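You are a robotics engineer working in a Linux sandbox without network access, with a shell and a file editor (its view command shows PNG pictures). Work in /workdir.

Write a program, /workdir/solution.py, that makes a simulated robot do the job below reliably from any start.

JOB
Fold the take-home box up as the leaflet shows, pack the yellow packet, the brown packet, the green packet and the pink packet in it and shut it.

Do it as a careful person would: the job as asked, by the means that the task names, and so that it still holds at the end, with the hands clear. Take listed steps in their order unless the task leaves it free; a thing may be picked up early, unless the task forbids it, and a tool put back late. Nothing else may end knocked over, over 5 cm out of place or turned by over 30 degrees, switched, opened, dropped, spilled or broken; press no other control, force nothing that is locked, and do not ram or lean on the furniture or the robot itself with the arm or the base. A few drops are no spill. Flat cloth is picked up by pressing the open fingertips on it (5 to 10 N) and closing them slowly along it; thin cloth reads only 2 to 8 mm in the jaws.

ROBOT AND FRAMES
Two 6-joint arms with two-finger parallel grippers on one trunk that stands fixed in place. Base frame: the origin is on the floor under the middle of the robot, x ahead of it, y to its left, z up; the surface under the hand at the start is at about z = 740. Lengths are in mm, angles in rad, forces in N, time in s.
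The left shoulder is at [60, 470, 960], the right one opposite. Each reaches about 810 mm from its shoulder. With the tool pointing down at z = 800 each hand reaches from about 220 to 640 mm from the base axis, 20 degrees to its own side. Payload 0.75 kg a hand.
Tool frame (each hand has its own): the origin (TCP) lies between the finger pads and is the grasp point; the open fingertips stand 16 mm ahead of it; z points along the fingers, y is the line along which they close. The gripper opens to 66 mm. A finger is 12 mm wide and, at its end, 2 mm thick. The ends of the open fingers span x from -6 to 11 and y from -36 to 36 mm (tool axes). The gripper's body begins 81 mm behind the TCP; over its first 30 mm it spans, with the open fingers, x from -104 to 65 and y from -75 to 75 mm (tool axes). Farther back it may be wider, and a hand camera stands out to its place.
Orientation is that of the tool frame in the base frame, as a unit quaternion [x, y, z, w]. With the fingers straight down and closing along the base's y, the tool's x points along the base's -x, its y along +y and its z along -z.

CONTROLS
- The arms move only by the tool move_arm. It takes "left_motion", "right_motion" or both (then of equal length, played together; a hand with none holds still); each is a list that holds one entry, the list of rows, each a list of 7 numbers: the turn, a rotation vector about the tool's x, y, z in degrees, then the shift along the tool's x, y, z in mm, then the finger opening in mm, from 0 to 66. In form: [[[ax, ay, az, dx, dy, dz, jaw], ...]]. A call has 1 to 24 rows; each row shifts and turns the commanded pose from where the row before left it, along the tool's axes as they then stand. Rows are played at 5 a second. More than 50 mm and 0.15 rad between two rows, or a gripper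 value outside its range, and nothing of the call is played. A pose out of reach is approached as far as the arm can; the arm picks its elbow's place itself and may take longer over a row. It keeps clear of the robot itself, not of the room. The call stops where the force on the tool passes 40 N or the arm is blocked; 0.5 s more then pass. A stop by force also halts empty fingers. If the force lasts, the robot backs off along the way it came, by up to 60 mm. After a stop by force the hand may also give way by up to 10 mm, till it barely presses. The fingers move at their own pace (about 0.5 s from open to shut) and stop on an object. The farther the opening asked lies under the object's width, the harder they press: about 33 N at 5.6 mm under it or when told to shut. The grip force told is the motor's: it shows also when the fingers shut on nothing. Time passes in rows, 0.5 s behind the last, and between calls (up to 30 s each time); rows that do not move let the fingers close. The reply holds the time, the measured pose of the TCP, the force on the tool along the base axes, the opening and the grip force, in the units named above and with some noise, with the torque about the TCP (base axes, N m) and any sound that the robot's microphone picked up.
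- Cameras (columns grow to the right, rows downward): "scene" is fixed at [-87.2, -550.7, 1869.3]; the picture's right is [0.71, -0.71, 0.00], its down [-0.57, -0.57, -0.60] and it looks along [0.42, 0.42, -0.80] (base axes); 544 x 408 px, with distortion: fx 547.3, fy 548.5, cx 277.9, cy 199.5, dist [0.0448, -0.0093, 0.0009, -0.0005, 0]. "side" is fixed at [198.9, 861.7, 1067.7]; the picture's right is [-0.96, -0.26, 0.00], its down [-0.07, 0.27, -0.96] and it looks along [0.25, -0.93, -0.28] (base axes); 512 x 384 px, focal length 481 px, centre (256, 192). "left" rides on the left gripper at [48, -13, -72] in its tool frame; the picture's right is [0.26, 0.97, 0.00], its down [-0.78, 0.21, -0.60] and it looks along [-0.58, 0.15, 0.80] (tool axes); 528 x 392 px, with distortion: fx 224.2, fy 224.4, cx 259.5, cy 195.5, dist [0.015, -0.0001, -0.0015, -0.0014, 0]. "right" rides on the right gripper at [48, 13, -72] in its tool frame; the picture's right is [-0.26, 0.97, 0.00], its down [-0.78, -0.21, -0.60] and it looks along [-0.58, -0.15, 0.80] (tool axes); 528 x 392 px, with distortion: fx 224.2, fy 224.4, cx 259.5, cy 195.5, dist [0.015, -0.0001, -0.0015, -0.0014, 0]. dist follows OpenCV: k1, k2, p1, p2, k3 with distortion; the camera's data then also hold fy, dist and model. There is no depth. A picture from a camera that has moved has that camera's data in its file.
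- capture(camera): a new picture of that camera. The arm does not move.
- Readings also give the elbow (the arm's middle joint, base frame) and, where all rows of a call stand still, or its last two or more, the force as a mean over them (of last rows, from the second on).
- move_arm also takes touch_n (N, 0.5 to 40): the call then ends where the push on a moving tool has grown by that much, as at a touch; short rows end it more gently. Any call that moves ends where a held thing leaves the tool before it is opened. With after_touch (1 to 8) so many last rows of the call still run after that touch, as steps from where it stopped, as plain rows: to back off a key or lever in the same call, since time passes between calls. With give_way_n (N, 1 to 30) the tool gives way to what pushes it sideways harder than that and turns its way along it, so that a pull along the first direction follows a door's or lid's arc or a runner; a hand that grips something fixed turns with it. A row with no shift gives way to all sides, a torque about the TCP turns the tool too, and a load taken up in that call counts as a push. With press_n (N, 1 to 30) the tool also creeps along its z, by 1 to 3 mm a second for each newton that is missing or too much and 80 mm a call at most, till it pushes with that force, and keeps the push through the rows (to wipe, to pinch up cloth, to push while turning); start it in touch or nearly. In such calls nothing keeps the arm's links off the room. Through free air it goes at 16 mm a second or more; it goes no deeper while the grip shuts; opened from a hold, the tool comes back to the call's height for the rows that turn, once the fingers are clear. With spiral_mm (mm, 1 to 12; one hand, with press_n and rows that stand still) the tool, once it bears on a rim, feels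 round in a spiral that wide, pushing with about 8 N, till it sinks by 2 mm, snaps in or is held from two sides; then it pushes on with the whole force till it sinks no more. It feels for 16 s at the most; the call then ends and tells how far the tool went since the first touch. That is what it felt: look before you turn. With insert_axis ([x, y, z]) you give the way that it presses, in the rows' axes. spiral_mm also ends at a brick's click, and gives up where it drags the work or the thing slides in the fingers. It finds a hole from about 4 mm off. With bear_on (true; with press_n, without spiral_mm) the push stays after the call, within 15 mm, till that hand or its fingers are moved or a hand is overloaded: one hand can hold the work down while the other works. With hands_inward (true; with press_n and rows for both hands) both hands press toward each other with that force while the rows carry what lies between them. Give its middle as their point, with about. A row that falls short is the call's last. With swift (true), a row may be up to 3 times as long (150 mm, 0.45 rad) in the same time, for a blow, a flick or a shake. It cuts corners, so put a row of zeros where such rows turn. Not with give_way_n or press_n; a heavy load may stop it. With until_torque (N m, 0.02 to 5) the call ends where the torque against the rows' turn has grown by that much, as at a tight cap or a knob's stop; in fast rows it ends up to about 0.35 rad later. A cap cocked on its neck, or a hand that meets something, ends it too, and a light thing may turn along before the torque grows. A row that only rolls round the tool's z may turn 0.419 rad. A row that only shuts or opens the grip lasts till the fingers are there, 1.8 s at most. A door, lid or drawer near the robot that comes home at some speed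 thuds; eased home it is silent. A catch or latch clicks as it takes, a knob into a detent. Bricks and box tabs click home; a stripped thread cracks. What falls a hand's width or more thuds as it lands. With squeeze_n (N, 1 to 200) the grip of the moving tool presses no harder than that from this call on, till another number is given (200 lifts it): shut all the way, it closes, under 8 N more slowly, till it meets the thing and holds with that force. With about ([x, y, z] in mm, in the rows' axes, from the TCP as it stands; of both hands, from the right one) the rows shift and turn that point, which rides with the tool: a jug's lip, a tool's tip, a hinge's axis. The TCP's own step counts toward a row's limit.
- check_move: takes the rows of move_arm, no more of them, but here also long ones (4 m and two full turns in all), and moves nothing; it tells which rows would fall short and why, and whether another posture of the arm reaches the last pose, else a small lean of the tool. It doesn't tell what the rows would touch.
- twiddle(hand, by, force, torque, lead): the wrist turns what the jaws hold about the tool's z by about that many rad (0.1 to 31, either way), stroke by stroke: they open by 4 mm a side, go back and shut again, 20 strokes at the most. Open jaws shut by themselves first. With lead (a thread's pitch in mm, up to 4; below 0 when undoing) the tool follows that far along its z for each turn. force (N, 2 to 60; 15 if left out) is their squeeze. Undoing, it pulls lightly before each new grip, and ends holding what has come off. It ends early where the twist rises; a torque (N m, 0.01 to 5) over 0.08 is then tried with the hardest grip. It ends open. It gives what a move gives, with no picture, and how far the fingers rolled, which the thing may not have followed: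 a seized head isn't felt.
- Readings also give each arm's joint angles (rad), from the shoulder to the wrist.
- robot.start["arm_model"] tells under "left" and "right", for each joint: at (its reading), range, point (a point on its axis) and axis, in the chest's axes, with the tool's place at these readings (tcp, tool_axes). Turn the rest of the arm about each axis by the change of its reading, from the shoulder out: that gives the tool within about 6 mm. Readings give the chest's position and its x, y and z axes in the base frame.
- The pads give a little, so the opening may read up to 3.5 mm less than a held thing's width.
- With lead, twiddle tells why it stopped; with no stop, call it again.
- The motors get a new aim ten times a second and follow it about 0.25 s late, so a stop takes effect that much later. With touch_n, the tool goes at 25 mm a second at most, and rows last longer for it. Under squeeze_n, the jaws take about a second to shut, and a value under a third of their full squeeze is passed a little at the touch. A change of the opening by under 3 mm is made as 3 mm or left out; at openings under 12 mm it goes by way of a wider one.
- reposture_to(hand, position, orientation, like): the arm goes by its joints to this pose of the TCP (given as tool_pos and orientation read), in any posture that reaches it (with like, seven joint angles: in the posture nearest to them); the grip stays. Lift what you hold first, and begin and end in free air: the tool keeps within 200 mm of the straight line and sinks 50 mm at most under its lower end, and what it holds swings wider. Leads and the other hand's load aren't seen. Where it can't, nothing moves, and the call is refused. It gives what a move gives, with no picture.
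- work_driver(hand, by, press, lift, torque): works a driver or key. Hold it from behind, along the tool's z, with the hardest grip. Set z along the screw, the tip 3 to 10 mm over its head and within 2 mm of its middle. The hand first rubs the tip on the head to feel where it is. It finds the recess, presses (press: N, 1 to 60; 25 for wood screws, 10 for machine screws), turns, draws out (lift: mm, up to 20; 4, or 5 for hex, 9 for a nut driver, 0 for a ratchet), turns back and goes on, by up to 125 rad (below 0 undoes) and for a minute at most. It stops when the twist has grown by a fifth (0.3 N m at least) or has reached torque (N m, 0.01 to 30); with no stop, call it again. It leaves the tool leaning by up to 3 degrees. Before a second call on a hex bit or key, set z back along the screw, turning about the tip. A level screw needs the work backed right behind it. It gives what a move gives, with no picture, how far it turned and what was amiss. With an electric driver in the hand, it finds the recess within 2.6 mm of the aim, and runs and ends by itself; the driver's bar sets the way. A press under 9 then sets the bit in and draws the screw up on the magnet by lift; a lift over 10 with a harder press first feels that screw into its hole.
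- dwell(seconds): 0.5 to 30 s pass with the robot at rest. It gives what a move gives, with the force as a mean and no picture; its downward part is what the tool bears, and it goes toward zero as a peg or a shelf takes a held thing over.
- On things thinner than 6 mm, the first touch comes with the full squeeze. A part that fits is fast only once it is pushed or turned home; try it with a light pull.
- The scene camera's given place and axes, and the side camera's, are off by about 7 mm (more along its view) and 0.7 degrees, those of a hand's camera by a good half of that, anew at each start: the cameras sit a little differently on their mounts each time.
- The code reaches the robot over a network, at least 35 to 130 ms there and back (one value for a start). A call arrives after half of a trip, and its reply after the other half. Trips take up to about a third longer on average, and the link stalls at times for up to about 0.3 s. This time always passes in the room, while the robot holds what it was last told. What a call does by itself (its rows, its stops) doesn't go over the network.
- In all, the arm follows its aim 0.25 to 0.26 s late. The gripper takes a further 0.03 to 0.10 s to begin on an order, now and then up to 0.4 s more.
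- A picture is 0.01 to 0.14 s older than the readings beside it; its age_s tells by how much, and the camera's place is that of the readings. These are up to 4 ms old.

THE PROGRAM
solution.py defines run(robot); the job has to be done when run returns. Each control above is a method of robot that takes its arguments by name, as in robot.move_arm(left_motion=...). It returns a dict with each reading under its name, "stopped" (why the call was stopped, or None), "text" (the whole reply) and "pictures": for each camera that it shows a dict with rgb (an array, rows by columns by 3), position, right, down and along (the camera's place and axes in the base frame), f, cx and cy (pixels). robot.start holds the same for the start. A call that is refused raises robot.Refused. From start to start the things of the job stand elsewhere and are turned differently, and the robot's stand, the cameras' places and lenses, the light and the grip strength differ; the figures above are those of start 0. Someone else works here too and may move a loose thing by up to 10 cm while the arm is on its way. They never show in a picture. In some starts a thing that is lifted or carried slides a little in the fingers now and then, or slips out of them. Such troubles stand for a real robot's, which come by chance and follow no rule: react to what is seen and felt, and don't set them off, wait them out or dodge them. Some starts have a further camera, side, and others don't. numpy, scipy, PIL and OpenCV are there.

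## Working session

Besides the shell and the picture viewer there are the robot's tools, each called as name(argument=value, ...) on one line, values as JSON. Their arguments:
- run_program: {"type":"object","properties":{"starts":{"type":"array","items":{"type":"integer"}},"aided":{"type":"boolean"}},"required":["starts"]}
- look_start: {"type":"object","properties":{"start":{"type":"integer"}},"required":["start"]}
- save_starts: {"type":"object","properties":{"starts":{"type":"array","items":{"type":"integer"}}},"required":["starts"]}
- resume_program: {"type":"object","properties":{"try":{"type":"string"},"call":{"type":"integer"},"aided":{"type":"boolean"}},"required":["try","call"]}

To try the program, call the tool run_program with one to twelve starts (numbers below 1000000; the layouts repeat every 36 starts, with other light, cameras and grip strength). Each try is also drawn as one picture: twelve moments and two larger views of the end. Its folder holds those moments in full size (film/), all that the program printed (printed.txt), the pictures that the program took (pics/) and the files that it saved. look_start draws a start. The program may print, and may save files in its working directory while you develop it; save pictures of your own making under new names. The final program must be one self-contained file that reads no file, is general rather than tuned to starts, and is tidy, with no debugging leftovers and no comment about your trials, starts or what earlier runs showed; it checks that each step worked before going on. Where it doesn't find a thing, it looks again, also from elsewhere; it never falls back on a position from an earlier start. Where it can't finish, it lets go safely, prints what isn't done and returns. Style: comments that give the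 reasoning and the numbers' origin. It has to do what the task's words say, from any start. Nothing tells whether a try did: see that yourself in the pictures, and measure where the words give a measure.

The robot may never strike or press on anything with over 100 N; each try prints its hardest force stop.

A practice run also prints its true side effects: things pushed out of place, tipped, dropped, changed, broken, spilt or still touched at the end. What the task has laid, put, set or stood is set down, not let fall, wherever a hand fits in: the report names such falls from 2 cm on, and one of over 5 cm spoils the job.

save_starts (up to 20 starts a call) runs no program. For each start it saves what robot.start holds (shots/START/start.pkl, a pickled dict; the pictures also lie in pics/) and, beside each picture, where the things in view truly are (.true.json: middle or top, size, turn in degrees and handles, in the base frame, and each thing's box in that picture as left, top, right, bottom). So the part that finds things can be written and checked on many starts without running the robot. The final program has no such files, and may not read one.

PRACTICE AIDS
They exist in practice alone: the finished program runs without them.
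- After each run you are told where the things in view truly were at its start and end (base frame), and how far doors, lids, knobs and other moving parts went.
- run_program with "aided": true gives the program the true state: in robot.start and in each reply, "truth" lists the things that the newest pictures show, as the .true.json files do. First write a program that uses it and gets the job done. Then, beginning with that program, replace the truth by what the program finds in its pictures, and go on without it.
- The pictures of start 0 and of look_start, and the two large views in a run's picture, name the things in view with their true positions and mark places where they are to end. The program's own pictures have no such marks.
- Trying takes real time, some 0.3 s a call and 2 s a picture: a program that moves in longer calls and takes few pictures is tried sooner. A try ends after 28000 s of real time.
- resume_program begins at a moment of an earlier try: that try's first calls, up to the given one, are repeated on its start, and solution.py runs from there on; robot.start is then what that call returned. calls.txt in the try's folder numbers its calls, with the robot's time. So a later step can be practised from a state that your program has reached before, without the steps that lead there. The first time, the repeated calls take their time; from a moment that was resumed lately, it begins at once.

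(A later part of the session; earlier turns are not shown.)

```bash
cd /workdir && cat src/1_base.py src/3_arm.py; ls runs/061_start7/pics | tail -20
```

```text
"""Fold a take-home box from its flat blank, pack four packets in it and shut it.

Units are mm, N and s; angles are in degrees, except for joints and rotation vectors (rad).
Most moves are laid out in the box's own frame: its origin is on the table under the middle of
the box's base, u points away from the robot, v from the front wall to the lid, z up.
"""
import copy
import itertools
from collections import Counter, namedtuple

import cv2
import numpy as np
from scipy.optimize import least_squares, minimize
from scipy.spatial.transform import Rotation

TABLE = 740.0                       # height of the table top, from the job's description
U, V, UP = np.eye(3)
NONE = np.zeros(3)


class Trouble(Exception):
    """A step didn't go as meant: back off, look, and try it again."""


class GiveUp(Exception):
    """The job can't be finished."""


# ------------------------------------------------------------------------------------ geometry

def vec(*values):
    return np.array(values, float)


def norm(v):
    return float(np.linalg.norm(v))


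def unit(v):
    return np.asarray(v, float) / (norm(v) + 1e-12)


def rot(w):
    """The matrix of a rotation vector."""
    angle = norm(w)
    x, y, z = unit(w)
    k = np.array([[0, -z, y], [z, 0, -x], [-y, x, 0]])
    return np.eye(3) + np.sin(angle) * k + (1 - np.cos(angle)) * k @ k


def logrot(matrix):
    return Rotation.from_matrix(matrix).as_rotvec()


def turn(axis, degrees):
    return rot(axis * np.radians(degrees))


def squared(columns):
    """The rotation matrix nearest to three rounded axes."""
    return Rotation.from_matrix(np.array(columns, float).T).as_matrix()


def arc(start, towards, degrees):
    """The direction that far from `start` on the way to `towards`, and the way it is moving."""
    c, s = np.cos(np.radians(degrees)), np.sin(np.radians(degrees))
    return start * c + towards * s, towards * c - start * s


def heading(v):
    return np.degrees(np.arctan2(v[1], v[0]))


def wrap(degrees, period=360):
    return (degrees + period / 2) % period - period / 2


class Place:
    """A frame that lies on the table: x, y and the turn about the vertical."""

    def __init__(self, x, y, yaw):
        self.pose = vec(x, y, yaw)

    @property
    def axes(self):
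        return turn(UP, self.pose[2])

    @property
    def origin(self):
        return vec(self.pose[0], self.pose[1], TABLE)

    def world(self, points):
        return np.asarray(points, float) @ self.axes.T + self.origin

    def local(self, points):
        return (points - self.origin) @ self.axes


# ------------------------------------------------------------------------------------ the arms
# The robot's readings are some mm and degrees off, and its joints are soft and stick. So each
# arm has a model that is calibrated from pictures, and its commands are led on by what the
# joints will lag. A wanted push is made by commanding as far beyond as the joints give under it.

JOINTS = [0, 1, 3, 4, 5, 6]         # the third of the seven readings belongs to no real joint
OPEN = 66.0
TIP = vec(3.5, 0, 16)               # middle of the fingertips in the tool frame, found by touch
TIP_HALF = 5.0                      # half the width of a fingertip
STIFFNESS = vec(145, 300, 296, 54, 90, 10)      # N m / rad, from pressing on the table
# Calibration: offsets of the six joints, shift and turn of the camera on its mount, shift and
# turn of the arm's foot. The spreads follow the errors that the robot's description gives.
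ARM_SPREAD = np.repeat([0.02, 0.05, 3.0, 0.007, 2.0, 0.003], 3)

# Where the fingertips are to be, how the tool is turned, the opening and the push on the work.
Aim = namedtuple('Aim', 'tip axes jaw push', defaults=(None, None, NONE))


class Arm:
    def __init__(self, name, start):
        model, chest = start['arm_model'][name], vec(*start['chest position'])
        self.name = name
        self.zero = np.array(model['at'])[JOINTS]
        self.axis = np.array([unit(model['axis'][j]) for j in JOINTS])
        self.pivot = np.array(model['point'])[JOINTS] + chest
        self.limits = np.array(model['range'])[JOINTS] + [0.03, -0.03]
        self.home = model['tcp'] + chest, squared(model['tool_axes'])
        self.calibration = np.zeros(18)
        self.lag = np.zeros(6)      # learnt on top of the friction model
        self.jaw = OPEN
        self.holding = False        # keeps the senses, so that friction doesn't eat the push
        self.read(start)
        self.halt()

    def read(self, reply):
        def get(key):
            return reply[f'{self.name}_{key}']
        self.joints = np.array(get('joint angles'))[JOINTS]
        self.told = vec(*get('tool_pos')), Rotation.from_quat(get('orientation')).as_matrix()
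        self.width = get('grip_width')

    def halt(self):
        """At the start and after a stop, the robot's command is where the arm stands."""
        self.command = self.told
        self.lifting = False        # takes the shoulder's friction as spent downwards
        if not self.holding or norm(self.pose()[0] - self.aim.tip) > 10:
            self.wanted = self.joints
            self.aim = Aim(*self.pose(), self.jaw)
            self.sense = np.zeros(6)        # the way in which each joint last moved
            self.holding = False

    def chain(self, joints):
        """The TCP and tool axes as the robot reckons them, with the joints' axes and pivots."""
        turned, shift, axes, pivots = np.eye(3), NONE, [], []
        for axis, pivot, angle in zip(self.axis, self.pivot, joints - self.zero):
            axes.append(turned @ axis)
            pivots.append(turned @ pivot + shift)
            turned = turned @ rot(axis * angle)
            shift = pivots[-1] - turned @ pivot
        return turned @ self.home[0] + shift, turned @ self.home[1], np.array(axes), np.array(pivots)

    def pose(self, joints=None, calibration=None):
        """Where the fingertips truly are and how the tool is turned."""
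        c = self.calibration if calibration is None else calibration
        tcp, axes = self.chain((self.joints if joints is None else joints) + c[:6])[:2]
        foot = rot(c[15:])
        return foot @ (tcp + axes @ TIP - self.pivot[0]) + self.pivot[0] + c[12:15], foot @ axes

    def solve(self, aim, joints):
        """The joint angles for an aim, near the given ones, and by how many mm they miss it."""
        c = self.calibration
        foot = rot(c[15:])
        axes = foot.T @ aim.axes
        tcp = foot.T @ (aim.tip - self.pivot[0] - c[12:15]) + self.pivot[0] - axes @ TIP
        for _ in range(30):
            here, turned, spin, pivots = self.chain(joints + c[:6])
            error = np.r_[tcp - here, 200 * logrot(axes @ turned.T)]    # 200 mm: the hand's length
            if norm(error) < 0.03:
                break
            slope = np.vstack([np.cross(spin, here - pivots).T, 200 * spin.T])
            damping = np.eye(6) * (4 + 0.05 * error @ error)
            step = np.linalg.solve(slope.T @ slope + damping, slope.T @ error)
            joints, before = np.clip(joints + step, *self.limits.T), joints
            if norm(joints - before) < 2e-5:
                break
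        return joints, norm(error)

    def posture(self, aim):
        """As solve, but from afar: elbow up, forearm unrolled and wrist bent down."""
        swing = np.radians(heading(aim.tip - self.pivot[0]) - heading(self.home[0] - self.pivot[0]))
        seed = vec(self.zero[0] + self.axis[0, 2] * swing, 0.7, 1.3, 0, 0.9, 0)
        axes = self.chain(seed)[1]
        seed[5] = np.radians(heading(axes.T @ aim.axes[:, 0])) * np.sign(self.axis[5] @ self.home[1][:, 2])
        return self.solve(aim, np.clip(seed, *self.limits.T))

    def line(self, start, end, step):
        """Aims along the straight way, at most `step` mm and 0.11 rad apart."""
        spin = logrot(start.axes.T @ end.axes)
        count = int(max(norm(end.tip - start.tip) / step, norm(spin) / 0.11)) + 1
        return [Aim(start.tip + (end.tip - start.tip) * t, start.axes @ rot(spin * t),
                    start.jaw + (end.jaw - start.jaw) * t, start.push + (end.push - start.push) * t)
                for t in np.arange(1, count + 1) / count]

    def swing(self, end):
        """Aims along the straight way, with the tool turned as the joints take it most simply."""
        start, first, last = self.aim, self.wanted, self.posture(end)[0]
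        turned = [self.chain(first + (last - first) * t)[1] for t in np.linspace(0, 1, 9)]
        spin = 8 * max(norm(logrot(a.T @ b)) for a, b in zip(turned, turned[1:]))
        count = int(max(norm(end.tip - start.tip) / 44, spin / 0.135, max(abs(last - first)) / 0.16)) + 1
        return [Aim(start.tip + (end.tip - start.tip) * t, self.pose(first + (last - first) * t)[1],
                    start.jaw + (end.jaw - start.jaw) * t) for t in np.arange(1, count) / count] + [end]

    def friction(self, joints):
        """The middle and half the width of the band in which each joint sticks (rad), measured by
        moving it to and fro. The shoulder's band grows with the weight that it holds out."""
        tcp, _, _, pivots = self.chain(joints)
        out = [norm((point - pivots[0])[:2]) / 1000 for point in (pivots[2], pivots[4], tcp)]
        load = 0.8 * out[0] + out[1] + 0.4 * out[2]
        return (vec(0, 14.7 - 27.5 * load, -4, 0, 3.4, 0) / 1000 + self.lag,
                vec(2.9, 7.8 + 14.5 * load, 6.4, 4.7, 3.5, 3.5) / 1000)

    def give(self, joints, push):
        tcp, axes, spin, pivots = self.chain(joints)
        return np.cross(spin, tcp + axes @ TIP - pivots) @ push / 1000 / STIFFNESS

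    def rows(self, path):
        """For each aim of the path, the rows of move_arm that lead to it."""
        rows, joints = [], self.joints
        last = joints + self.give(joints, self.aim.push)
        for aim in path:
            joints = self.solve(aim, joints)[0]
            loaded = joints + self.give(joints, aim.push)
            if not self.holding:
                change = loaded - last
                self.sense = np.where(abs(change) > 1e-5, np.clip(change / 0.001, -1, 1), self.sense)
            if self.lifting:
                self.sense[1] = 1
            middle, half = self.friction(loaded)
            (tcp, axes), last = self.command, loaded
            self.command = self.chain(loaded + middle + half * self.sense)[:2]
            shift, spin = self.command[0] - tcp, logrot(axes.T @ self.command[1])
            count = int(max(norm(shift) / 49, norm(spin) / 0.147)) + 1      # a row's limits
            rows.append([[*np.degrees(spin / count), *(shift / count @ axes @ rot(spin * k / count)),
                          np.clip(aim.jaw, 0, OPEN)] for k in range(count)])
            self.aim, self.jaw, self.wanted = aim, aim.jaw, joints
        return rows

    def learn(self):
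        """After a move in free air, what the joints still lack is lag that the model missed."""
        self.lag += 0.8 * np.clip(self.wanted - self.joints, -0.03, 0.03) * (abs(self.sense) > 0.99)


def leaning(lean, towards):
    """Tool axes: fingers down, the hand leant over to a heading, camera on top, jaws level."""
    return turn(UP, towards) @ turn(V, lean) @ np.diag([-1.0, 1, -1])


def across(lean, outward=10):
    """Tool axes: jaws closing along v and the fingers pointing that far to +v and to +u."""
    return turn(U, lean) @ turn(V, -outward) @ np.diag([-1.0, 1, -1])


def finger(axes, side, jaw, corner=False):
    """From the middle of the fingertips to the one on the given side, or to its lower corner."""
    low = -TIP_HALF * np.sign(axes[2, 0]) * (corner and abs(axes[2, 0]) > 0.03)
    return axes @ vec(low, np.sign(axes[:, 1] @ side) * jaw / 2, 0)
579_right.json
579_right.png
585_left.json
585_left.png
586_right.json
586_right.png
587_scene.json
587_scene.png
599_left.json
599_left.png
600_right.json
600_right.png
601_scene.json
601_scene.png
620_left.json
620_left.png
621_right.json
621_right.png
622_scene.json
622_scene.png
```

View /workdir/runs/061_start7/film.png

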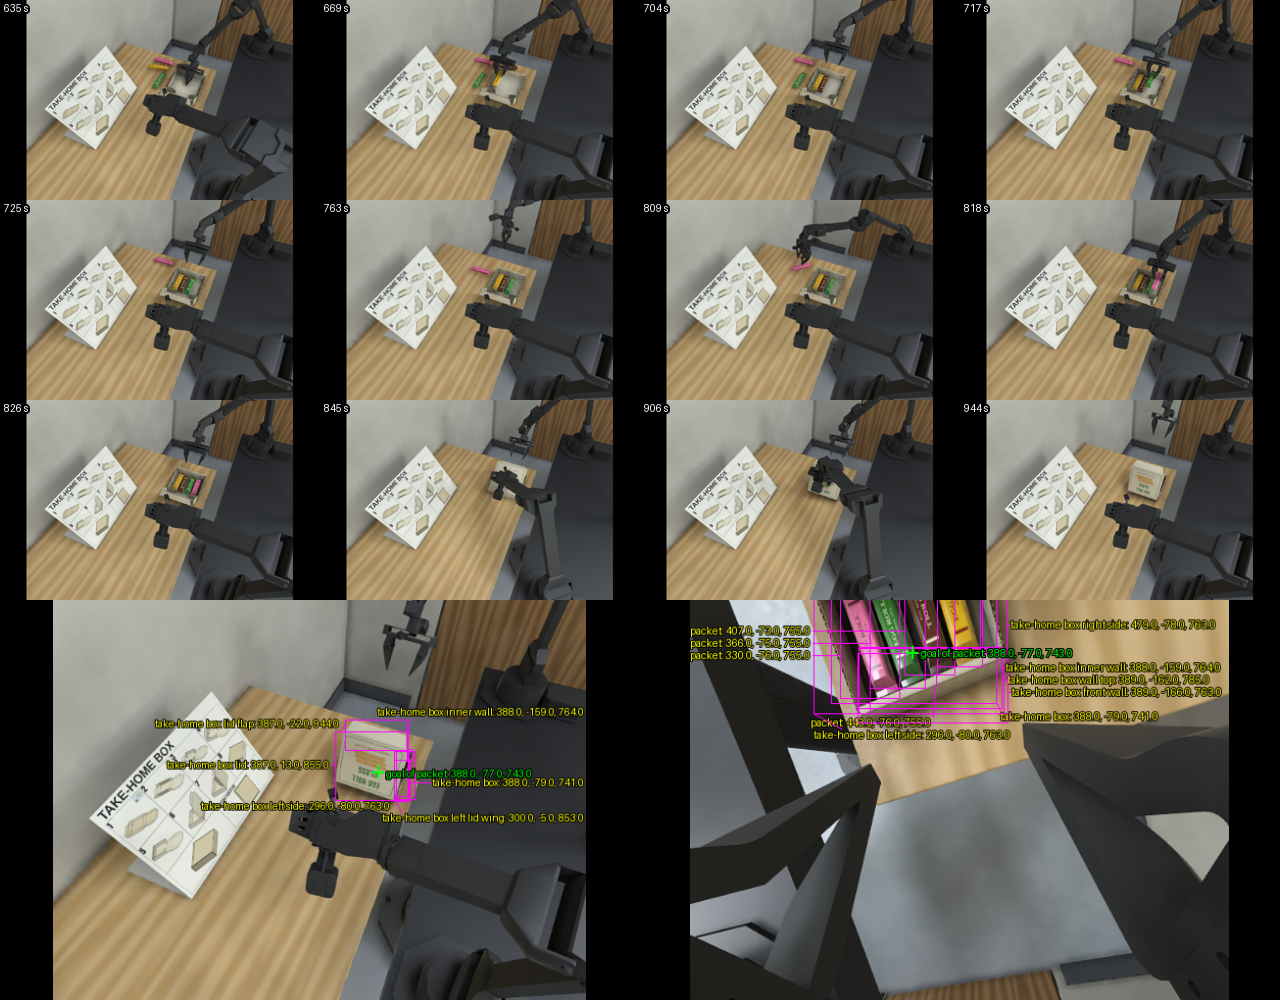

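```bash
cd /workdir && cat src/4_see.py | sed -n 1,400p
```

```text
# ------------------------------------------------------------------------------ seeing the box
# Colours are compared as logarithms, so that a camera's cast and gain become a mere offset:
# warm (red over blue), green (green over the other two) and light.

WARM, GREEN, LIGHT = range(3)
VIEW_SPREAD = (0.7, 0.002)          # mm and rad by which a calibrated view may still be off


class View:
    """A picture without its lens distortion, and the place that it was taken from."""

    def __init__(self, camera, picture):
        self.camera = camera
        self.focal = vec(picture['f'], picture.get('fy', picture['f']))
        self.centre = vec(picture['cx'], picture['cy'])
        self.position = vec(*picture['position'])
        self.axes = squared([picture['right'], picture['down'], picture['along']])
        lens = np.eye(3)
        lens[:2] = np.c_[np.diag(self.focal), self.centre]
        rgb = cv2.undistort(np.ascontiguousarray(picture['rgb'], np.uint8), lens,
                            vec(*picture.get('dist', [0] * 5)))
        logs = np.log(cv2.GaussianBlur(rgb.astype(np.float32), (0, 0), 0.6) + 6)
        self.tone = logs @ np.float32([[1, -0.5, 1 / 3], [0, 1, 1 / 3], [-1, -0.5, 1 / 3]])
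        self.clear = None
        # Until the card's own tone is known, that of the brighter part of the picture stands in.
        self.balance(np.float32([0.25, 0, np.percentile(self.tone[..., LIGHT], 92)]))

    def balance(self, white):
        """Take tones relative to `white`, and mark the robot: it is dark and has no colour."""
        self.white = white + getattr(self, 'white', 0)
        self.tone = self.tone - np.float32(white)
        warm, green, light = self.tone.transpose(2, 0, 1)
        robot = (light < -0.7 - np.clip(8 * (warm + 0.03), 0, 0.4 + 0.8 * abs(warm))) & (abs(green) < 0.15)
        robot = cv2.morphologyEx(robot.astype(np.uint8), cv2.MORPH_OPEN, np.ones((4, 4)))
        self.clear = 1 - cv2.dilate(robot, np.ones((5, 5))).astype(np.float32)
        self.clear[:3] = self.clear[-3:] = self.clear[:, :3] = self.clear[:, -3:] = 0

    def pixels(self, points):
        rays = (points - self.position) @ self.axes
        return rays[..., :2] / np.maximum(rays[..., 2:], 1e-3) * self.focal + self.centre

    def move(self, shift, spin):
        self.position, self.axes = self.position + shift, rot(spin) @ self.axes


def sample(image, pixels):
    """The image's values at an array of pixels; zero outside it."""
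    flat = np.clip(pixels, -9, 9999).reshape(-1, 2).astype(np.float32)
    padded = np.resize(flat, (len(flat) // 512 + 1, 512, 2))            # remap wants a picture
    values = cv2.remap(image, padded, None, cv2.INTER_LINEAR).reshape(-1, *image.shape[2:])
    return values[:len(flat)].reshape(pixels.shape[:-1] + image.shape[2:])


def dots(a, b):
    return (a * b).sum(-1)


def units(rows):
    return rows / (np.linalg.norm(rows, axis=-1, keepdims=True) + 1e-9)


def hidden(points, eye, turns, shifts):
    """Which points have one of the box's panels between them and the eye."""
    eyes = np.einsum('pji,pj->pi', turns, eye - shifts)[:, None]
    local = (points - shifts[:, None]) @ turns
    above, eye_above = local[..., 2] - MID, eyes[..., 2] - MID
    share = above / np.where(above == eye_above, 1, above - eye_above)
    hit = (local + (eyes - local) * share[..., None])[..., :2]
    within = (hit @ FENCE_OUT < FENCE_AT + 0.5).all(-1)
    return (within & (above * eye_above < 0) & (abs(above) > CARD - 0.4)).any(0)


Edges = namedtuple('Edges', 'points panel pixels normal slope scale cut')


def visible_edges(box, view, chosen=None):
    """The box's edge marks that the view should show, each on the rim of the face that it sees.
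    With each go the outward normal in the picture and the pixels that it moves per mm."""
    turns, shifts = box.frames()
    index = np.arange(len(MARK_AT)) if chosen is None else np.flatnonzero(chosen[MARK_PANEL])
    panel, cut = MARK_PANEL[index], MARK_CUT[index]
    points = np.einsum('mij,mj->mi', turns[panel], MARK_AT[index]) + shifts[panel]
    out, inner = np.einsum('mij,mj->mi', turns[panel], MARK_OUT[index]), turns[panel, :, 2]
    along, sight = np.cross(inner, out), units(view.position - points)
    facing = dots(inner, sight)
    # A folded crease shows only where it is the box's outline: one of its panels turns its
    # outside to the camera and the other doesn't.
    parent = turns[PARENT[panel], :, 2]
    keep = cut | ((facing * dots(parent, sight) < 0) & (dots(inner, parent) < 0.85))
    round_side = units(np.cross(along, sight))
    round_side *= -np.sign(dots(round_side, inner + parent))[:, None]
    side = np.where(cut[:, None], inner * np.sign(facing)[:, None], round_side)
    points = points + MID * side
    out = np.where(cut[:, None], out, round_side)
    pixels = view.pixels(points)
    keep &= sample(view.clear, pixels) > 0.99
    keep[keep] = ~hidden(points[keep], view.position, turns, shifts)
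    points, pixels = points[keep], pixels[keep]
    steps = view.pixels(points[:, None] + np.eye(3) * 0.1) - pixels[:, None]
    tangent = np.einsum('mik,mi->mk', steps, along[keep]) * 10
    normal = units(tangent[:, ::-1] * [1, -1])
    slope = np.einsum('mik,mk->mi', steps, normal) * 10
    flip = np.where(dots(slope, out[keep]) < 0, -1, 1)[:, None]
    return Edges(points, panel[keep], pixels, normal * flip, slope * flip,
                 np.linalg.norm(tangent, axis=1), cut[keep])


def edge_profiles(view, edges, reach):
    """Offsets along each mark's normal, and at each the strength of a step off the card and how
    far that is to be believed (0 to 1)."""
    offsets = np.arange(-reach - 2.5, reach + 2.6, 0.5)
    line = edges.pixels[:, None] + offsets[:, None] * edges.normal[:, None]
    tangent = edges.normal[:, None, ::-1] * [1, -1] * np.clip(2 * edges.scale, 1, 4)[:, None, None]
    tone = sum(sample(view.tone, line + k * tangent) for k in (-1, 0, 1)) / 3
    inside, step = tone[:, :-10], tone[:, 3:-7] - tone[:, 7:-3]
    # What lies beyond the card is nearly always warmer (wood) or darker (the cut, a shadow).
    weight = np.where(step * [-1, 1, 1] > 0, np.float32([1.5, 1.5, 1]), np.float32([0.5, 1.5, 0.35]))
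    strength = np.linalg.norm(step * weight, axis=-1)
    # Card in shadow is lit by the table, and so is warmer.
    tint = np.maximum(inside[..., WARM] + 0.35 * np.minimum(inside[..., LIGHT], 0), 0)
    card = 1 / (1 + (tint / 0.22) ** 4 + (inside[..., GREEN] / 0.15) ** 4)
    clear = sample(view.clear, line)
    belief = strength ** 2 / (strength ** 2 + 0.13 ** 2) * (0.2 + 0.8 * card) * clear[:, 5:-5]
    return offsets[5:-5], strength, belief


def edge_offsets(view, edges, reach):
    """For each mark the offset in pixels to the likeliest edge, and the belief in it."""
    offsets, strength, belief = edge_profiles(view, edges, reach + 0.5)
    left, middle, right = strength[:, :-2], strength[:, 1:-1], strength[:, 2:]
    peaks = np.where((middle >= left) & (middle > right), belief[:, 1:-1], 0)
    best = np.arange(len(peaks)), (peaks * np.exp(-0.5 * (offsets[1:-1] / reach) ** 2)).argmax(1)
    bend = np.minimum(left[best] - 2 * middle[best] + right[best], -1e-6)
    return offsets[1:-1][best[1]] + np.clip(0.25 * (left[best] - right[best]) / bend, -0.3, 0.3), peaks[best]


def edge_worth(edges):
    """Marks that crowd within a few pixels of each other count as one."""
    return np.clip(edges.scale * MARK_SPACING / 4, 0, 1)


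def support(box, views, chosen=None, reach=1.0):
    """How much of the expected edges the views do show, and how much they should."""
    found = expected = 0.0
    for view in views:
        edges = visible_edges(box, view, chosen)
        worth = edge_worth(edges)
        found += worth @ edge_offsets(view, edges, reach)[1]
        expected += worth.sum()
    return found, expected


def align(box, views, spread, view_spread, reaches, chosen=None):
    """Move the box, its creases and the views until the edges fit (damped Gauss-Newton, with the
    search along the normals repeated over shrinking reaches). The spreads say how far each may
    be off. Returns the information matrix of the pictures alone."""
    spread = np.r_[spread, np.tile(np.repeat(view_spread, 3), len(views))]
    prior, moved = np.diag(1 / spread ** 2), np.zeros(len(spread))
    for reach in reaches:
        turns, shifts = box.frames()
        hinges = np.einsum('pij,pj->pi', turns, HINGE)[1:]
        pivots = (np.einsum('pij,pj->pi', turns, CREASE) + shifts)[1:]
        slopes, offsets, weights = [], [], []
        for k, view in enumerate(views):
            edges = visible_edges(box, view, chosen)
            offset, belief = edge_offsets(view, edges, reach)
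            slope, g = np.zeros((len(offset), len(spread))), edges.slope
            slope[:, :2] = g[:, :2]
            slope[:, 2] = np.radians(np.cross(edges.points - box.origin, g)[:, 2])
            lever = np.cross(edges.points[:, None] - pivots, g[:, None])
            slope[:, 3:STATE] = np.radians(dots(lever, hinges)) * CARRIES[1:, edges.panel].T
            slope[:, STATE + 6 * k:][:, :6] = -np.c_[g, np.cross(edges.points - view.position, g)]
            slopes.append(slope)
            offsets.append(offset)
            weights.append(belief ** 2 * edge_worth(edges))
        slope, offset, weight = map(np.concatenate, (slopes, offsets, weights))
        step = np.zeros(len(spread))
        for noise in np.maximum(reach * vec(0.6, 0.4, 0.3, 0.25), 0.7):
            # Neighbouring marks share their errors, so that about four count as one.
            trust = 0.25 * weight / noise ** 2 / (1 + ((offset - slope @ step) / noise) ** 2) ** 2
            information = slope.T @ (trust[:, None] * slope)
            step = np.linalg.solve(information + prior, slope.T @ (trust * offset) - prior @ moved)
        moved += step
        box.pose += step[:3]
        box.angles[1:] += step[3:STATE]
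        for view, change in zip(views, step[STATE:].reshape(-1, 6)):
            view.move(change[:3], change[3:])
    return information


def outline_contrast(view, inner, outer):
    """A coarse measure of fit: the table beside the card is warmer than it, by about 0.37."""
    a, b = view.pixels(inner), view.pixels(outer)
    warm = cv2.GaussianBlur(view.tone[..., WARM], (0, 0), 1.0)
    step = np.clip(sample(warm, b) - sample(warm, a), -0.2, 0.33) - 0.08
    return (step * sample(view.clear, a) * sample(view.clear, b)).sum(-1)


def outline_pairs(box, view, gap):
    """Points that far inside and outside the edges that the view would show against the table."""
    everything = copy.copy(view)
    everything.clear = np.ones_like(view.clear)
    edges = visible_edges(box, everything)
    sight = units(edges.points - view.position)
    outward = units(edges.slope - sight * dots(edges.slope, sight)[:, None]) * gap
    beyond = edges.points + outward
    beyond = view.position + (beyond - view.position) * ((TABLE - 9 - view.position[2]) / (beyond - view.position)[:, 2:])
    free = ~hidden(beyond, view.position, *box.frames())
    return (edges.points - outward)[free][::3], (edges.points + outward)[free][::3]


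def search_place(box, view, reach, yaw_reach):
    """Try the box all over a part of the table; leave it at the best place and tell the score."""
    inner, outer = (box.local(points) for points in outline_pairs(box, view, 8.0))
    grid = np.array([(x, y, 0) for x in np.arange(-reach, reach + 1, 9.0)
                     for y in np.arange(-reach, reach + 1, 9.0)])[:, None]
    best = -np.inf, box.pose
    for yaw in box.pose[2] + np.arange(-yaw_reach, yaw_reach + 1, 3.0):
        place = Place(*box.pose[:2], yaw)
        scores = outline_contrast(view, place.world(inner) + grid, place.world(outer) + grid)
        if scores.max() > best[0]:
            best = scores.max(), place.pose + grid[scores.argmax(), 0]
    box.pose = best[1]
    return best[0]


def search_turn(box, view, reach):
    """Turn a view whose bearing is up to `reach` degrees off, till it sees the box in its place."""
    inner, outer = (points - view.position for points in outline_pairs(box, view, 6.0))
    steps = np.arange(-reach, reach + 0.1, 1.0)
    spins = np.radians([(a, b, c) for a in steps for b in steps for c in steps[::3]]) @ view.axes.T
    turns = Rotation.from_rotvec(spins).as_matrix()
    scores = outline_contrast(view, inner @ turns + view.position, outer @ turns + view.position)
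    view.move(NONE, spins[scores.argmax()])


def card_tone(box, view):
    """The tone of the flat blank where it is well lit, or None if too little of it shows."""
    pixels = view.pixels(box.world([(u, v, CARD) for u in range(-75, 76, 15) for v in range(-160, 290, 15)]))
    tones = sample(view.tone, pixels)[sample(view.clear, pixels) > 0.99]
    if len(tones) < 30:
        return None
    return np.median(tones[tones[:, LIGHT] >= np.median(tones[:, LIGHT])], axis=0)


# Creases whose angles are searched together, as the one's panel hides in the other's error.
PAIRS = [('front wall', 'inner wall'), ('back wall', 'lid')]


def moving_with(name):
    """The panels that tell a crease's angle. Ears are left out: they are searched on their own."""
    return CARRIES[NAMES.index(name)] & np.array([n == name or not n.endswith('ear') for n in NAMES])


def scan(box, views, ranges):
    """Try creases at all angles of their ranges, and leave them as the views bear out best."""
    own, guess = moving_with(next(iter(ranges))), box.angles.copy()
    step = 2.5 * len(ranges)            # mm at the panel's far edge

    def score(angles):
        for name, angle in zip(ranges, angles):
            box[name] = angle
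        if 'inner wall' in ranges:      # the narrow wall top can't be told apart; it goes along
            box['wall top'] = box['inner wall']
        found, expected = support(box, views, own, 0.6 * step)
        return found - 0.35 * expected - 0.01 * norm(box.angles - guess)

    def choices(name):
        parts = np.array(NAMES)[moving_with(name)]
        lever = sum(PANELS[n].length for n in parts if n == name or not n.endswith('wing'))
        lever *= 2 if name == 'inner wall' else 1
        return np.arange(ranges[name][0], ranges[name][1] + 1, np.degrees(step / lever))

    score(max(itertools.product(*map(choices, ranges)), key=score))


def track(box, views, doubts):
    """Fit the box's place and angles to calibrated views; `doubts` names the creases that have
    been moved, each with the range it may be in. Returns how well the views bear the fit out,
    and the doubts that they leave."""
    guess = box.angles.copy()
    spread = np.r_[12, 12, 3, np.where(box.angles[1:] == 0, 1e-6, 3)]
    certain = ~CARRIES[[NAMES.index(name) for name in doubts]].any(0)
    align(box, views, spread, VIEW_SPREAD, (12, 8, 5, 3), certain)
    aligned = box.angles.copy()
    groups = [pair for pair in PAIRS if set(pair) <= set(doubts)]
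    groups += [(name,) for name in NAMES if name in doubts and not any(name in g for g in groups)]
    for group in groups:
        scan(box, views, {name: doubts[name] for name in group})
    spread[3:][(box.angles != aligned)[1:]] = 5
    align(box, views, spread, VIEW_SPREAD, (4, 3, 2, 2))
    box.angles[1:][spread[3:] < 1] = 0      # a crease that was never bent stays flat
    left = {}
    for group in groups:
        found, expected = support(box, views, moving_with(group[0]))
        if found < max(5, 0.45 * expected):
            left.update({name: doubts[name] for name in group})
            box.angles = np.where(moving_with(group[0]), guess, box.angles)
    found, expected = support(box, views)
    return found / max(expected, 60), left
```

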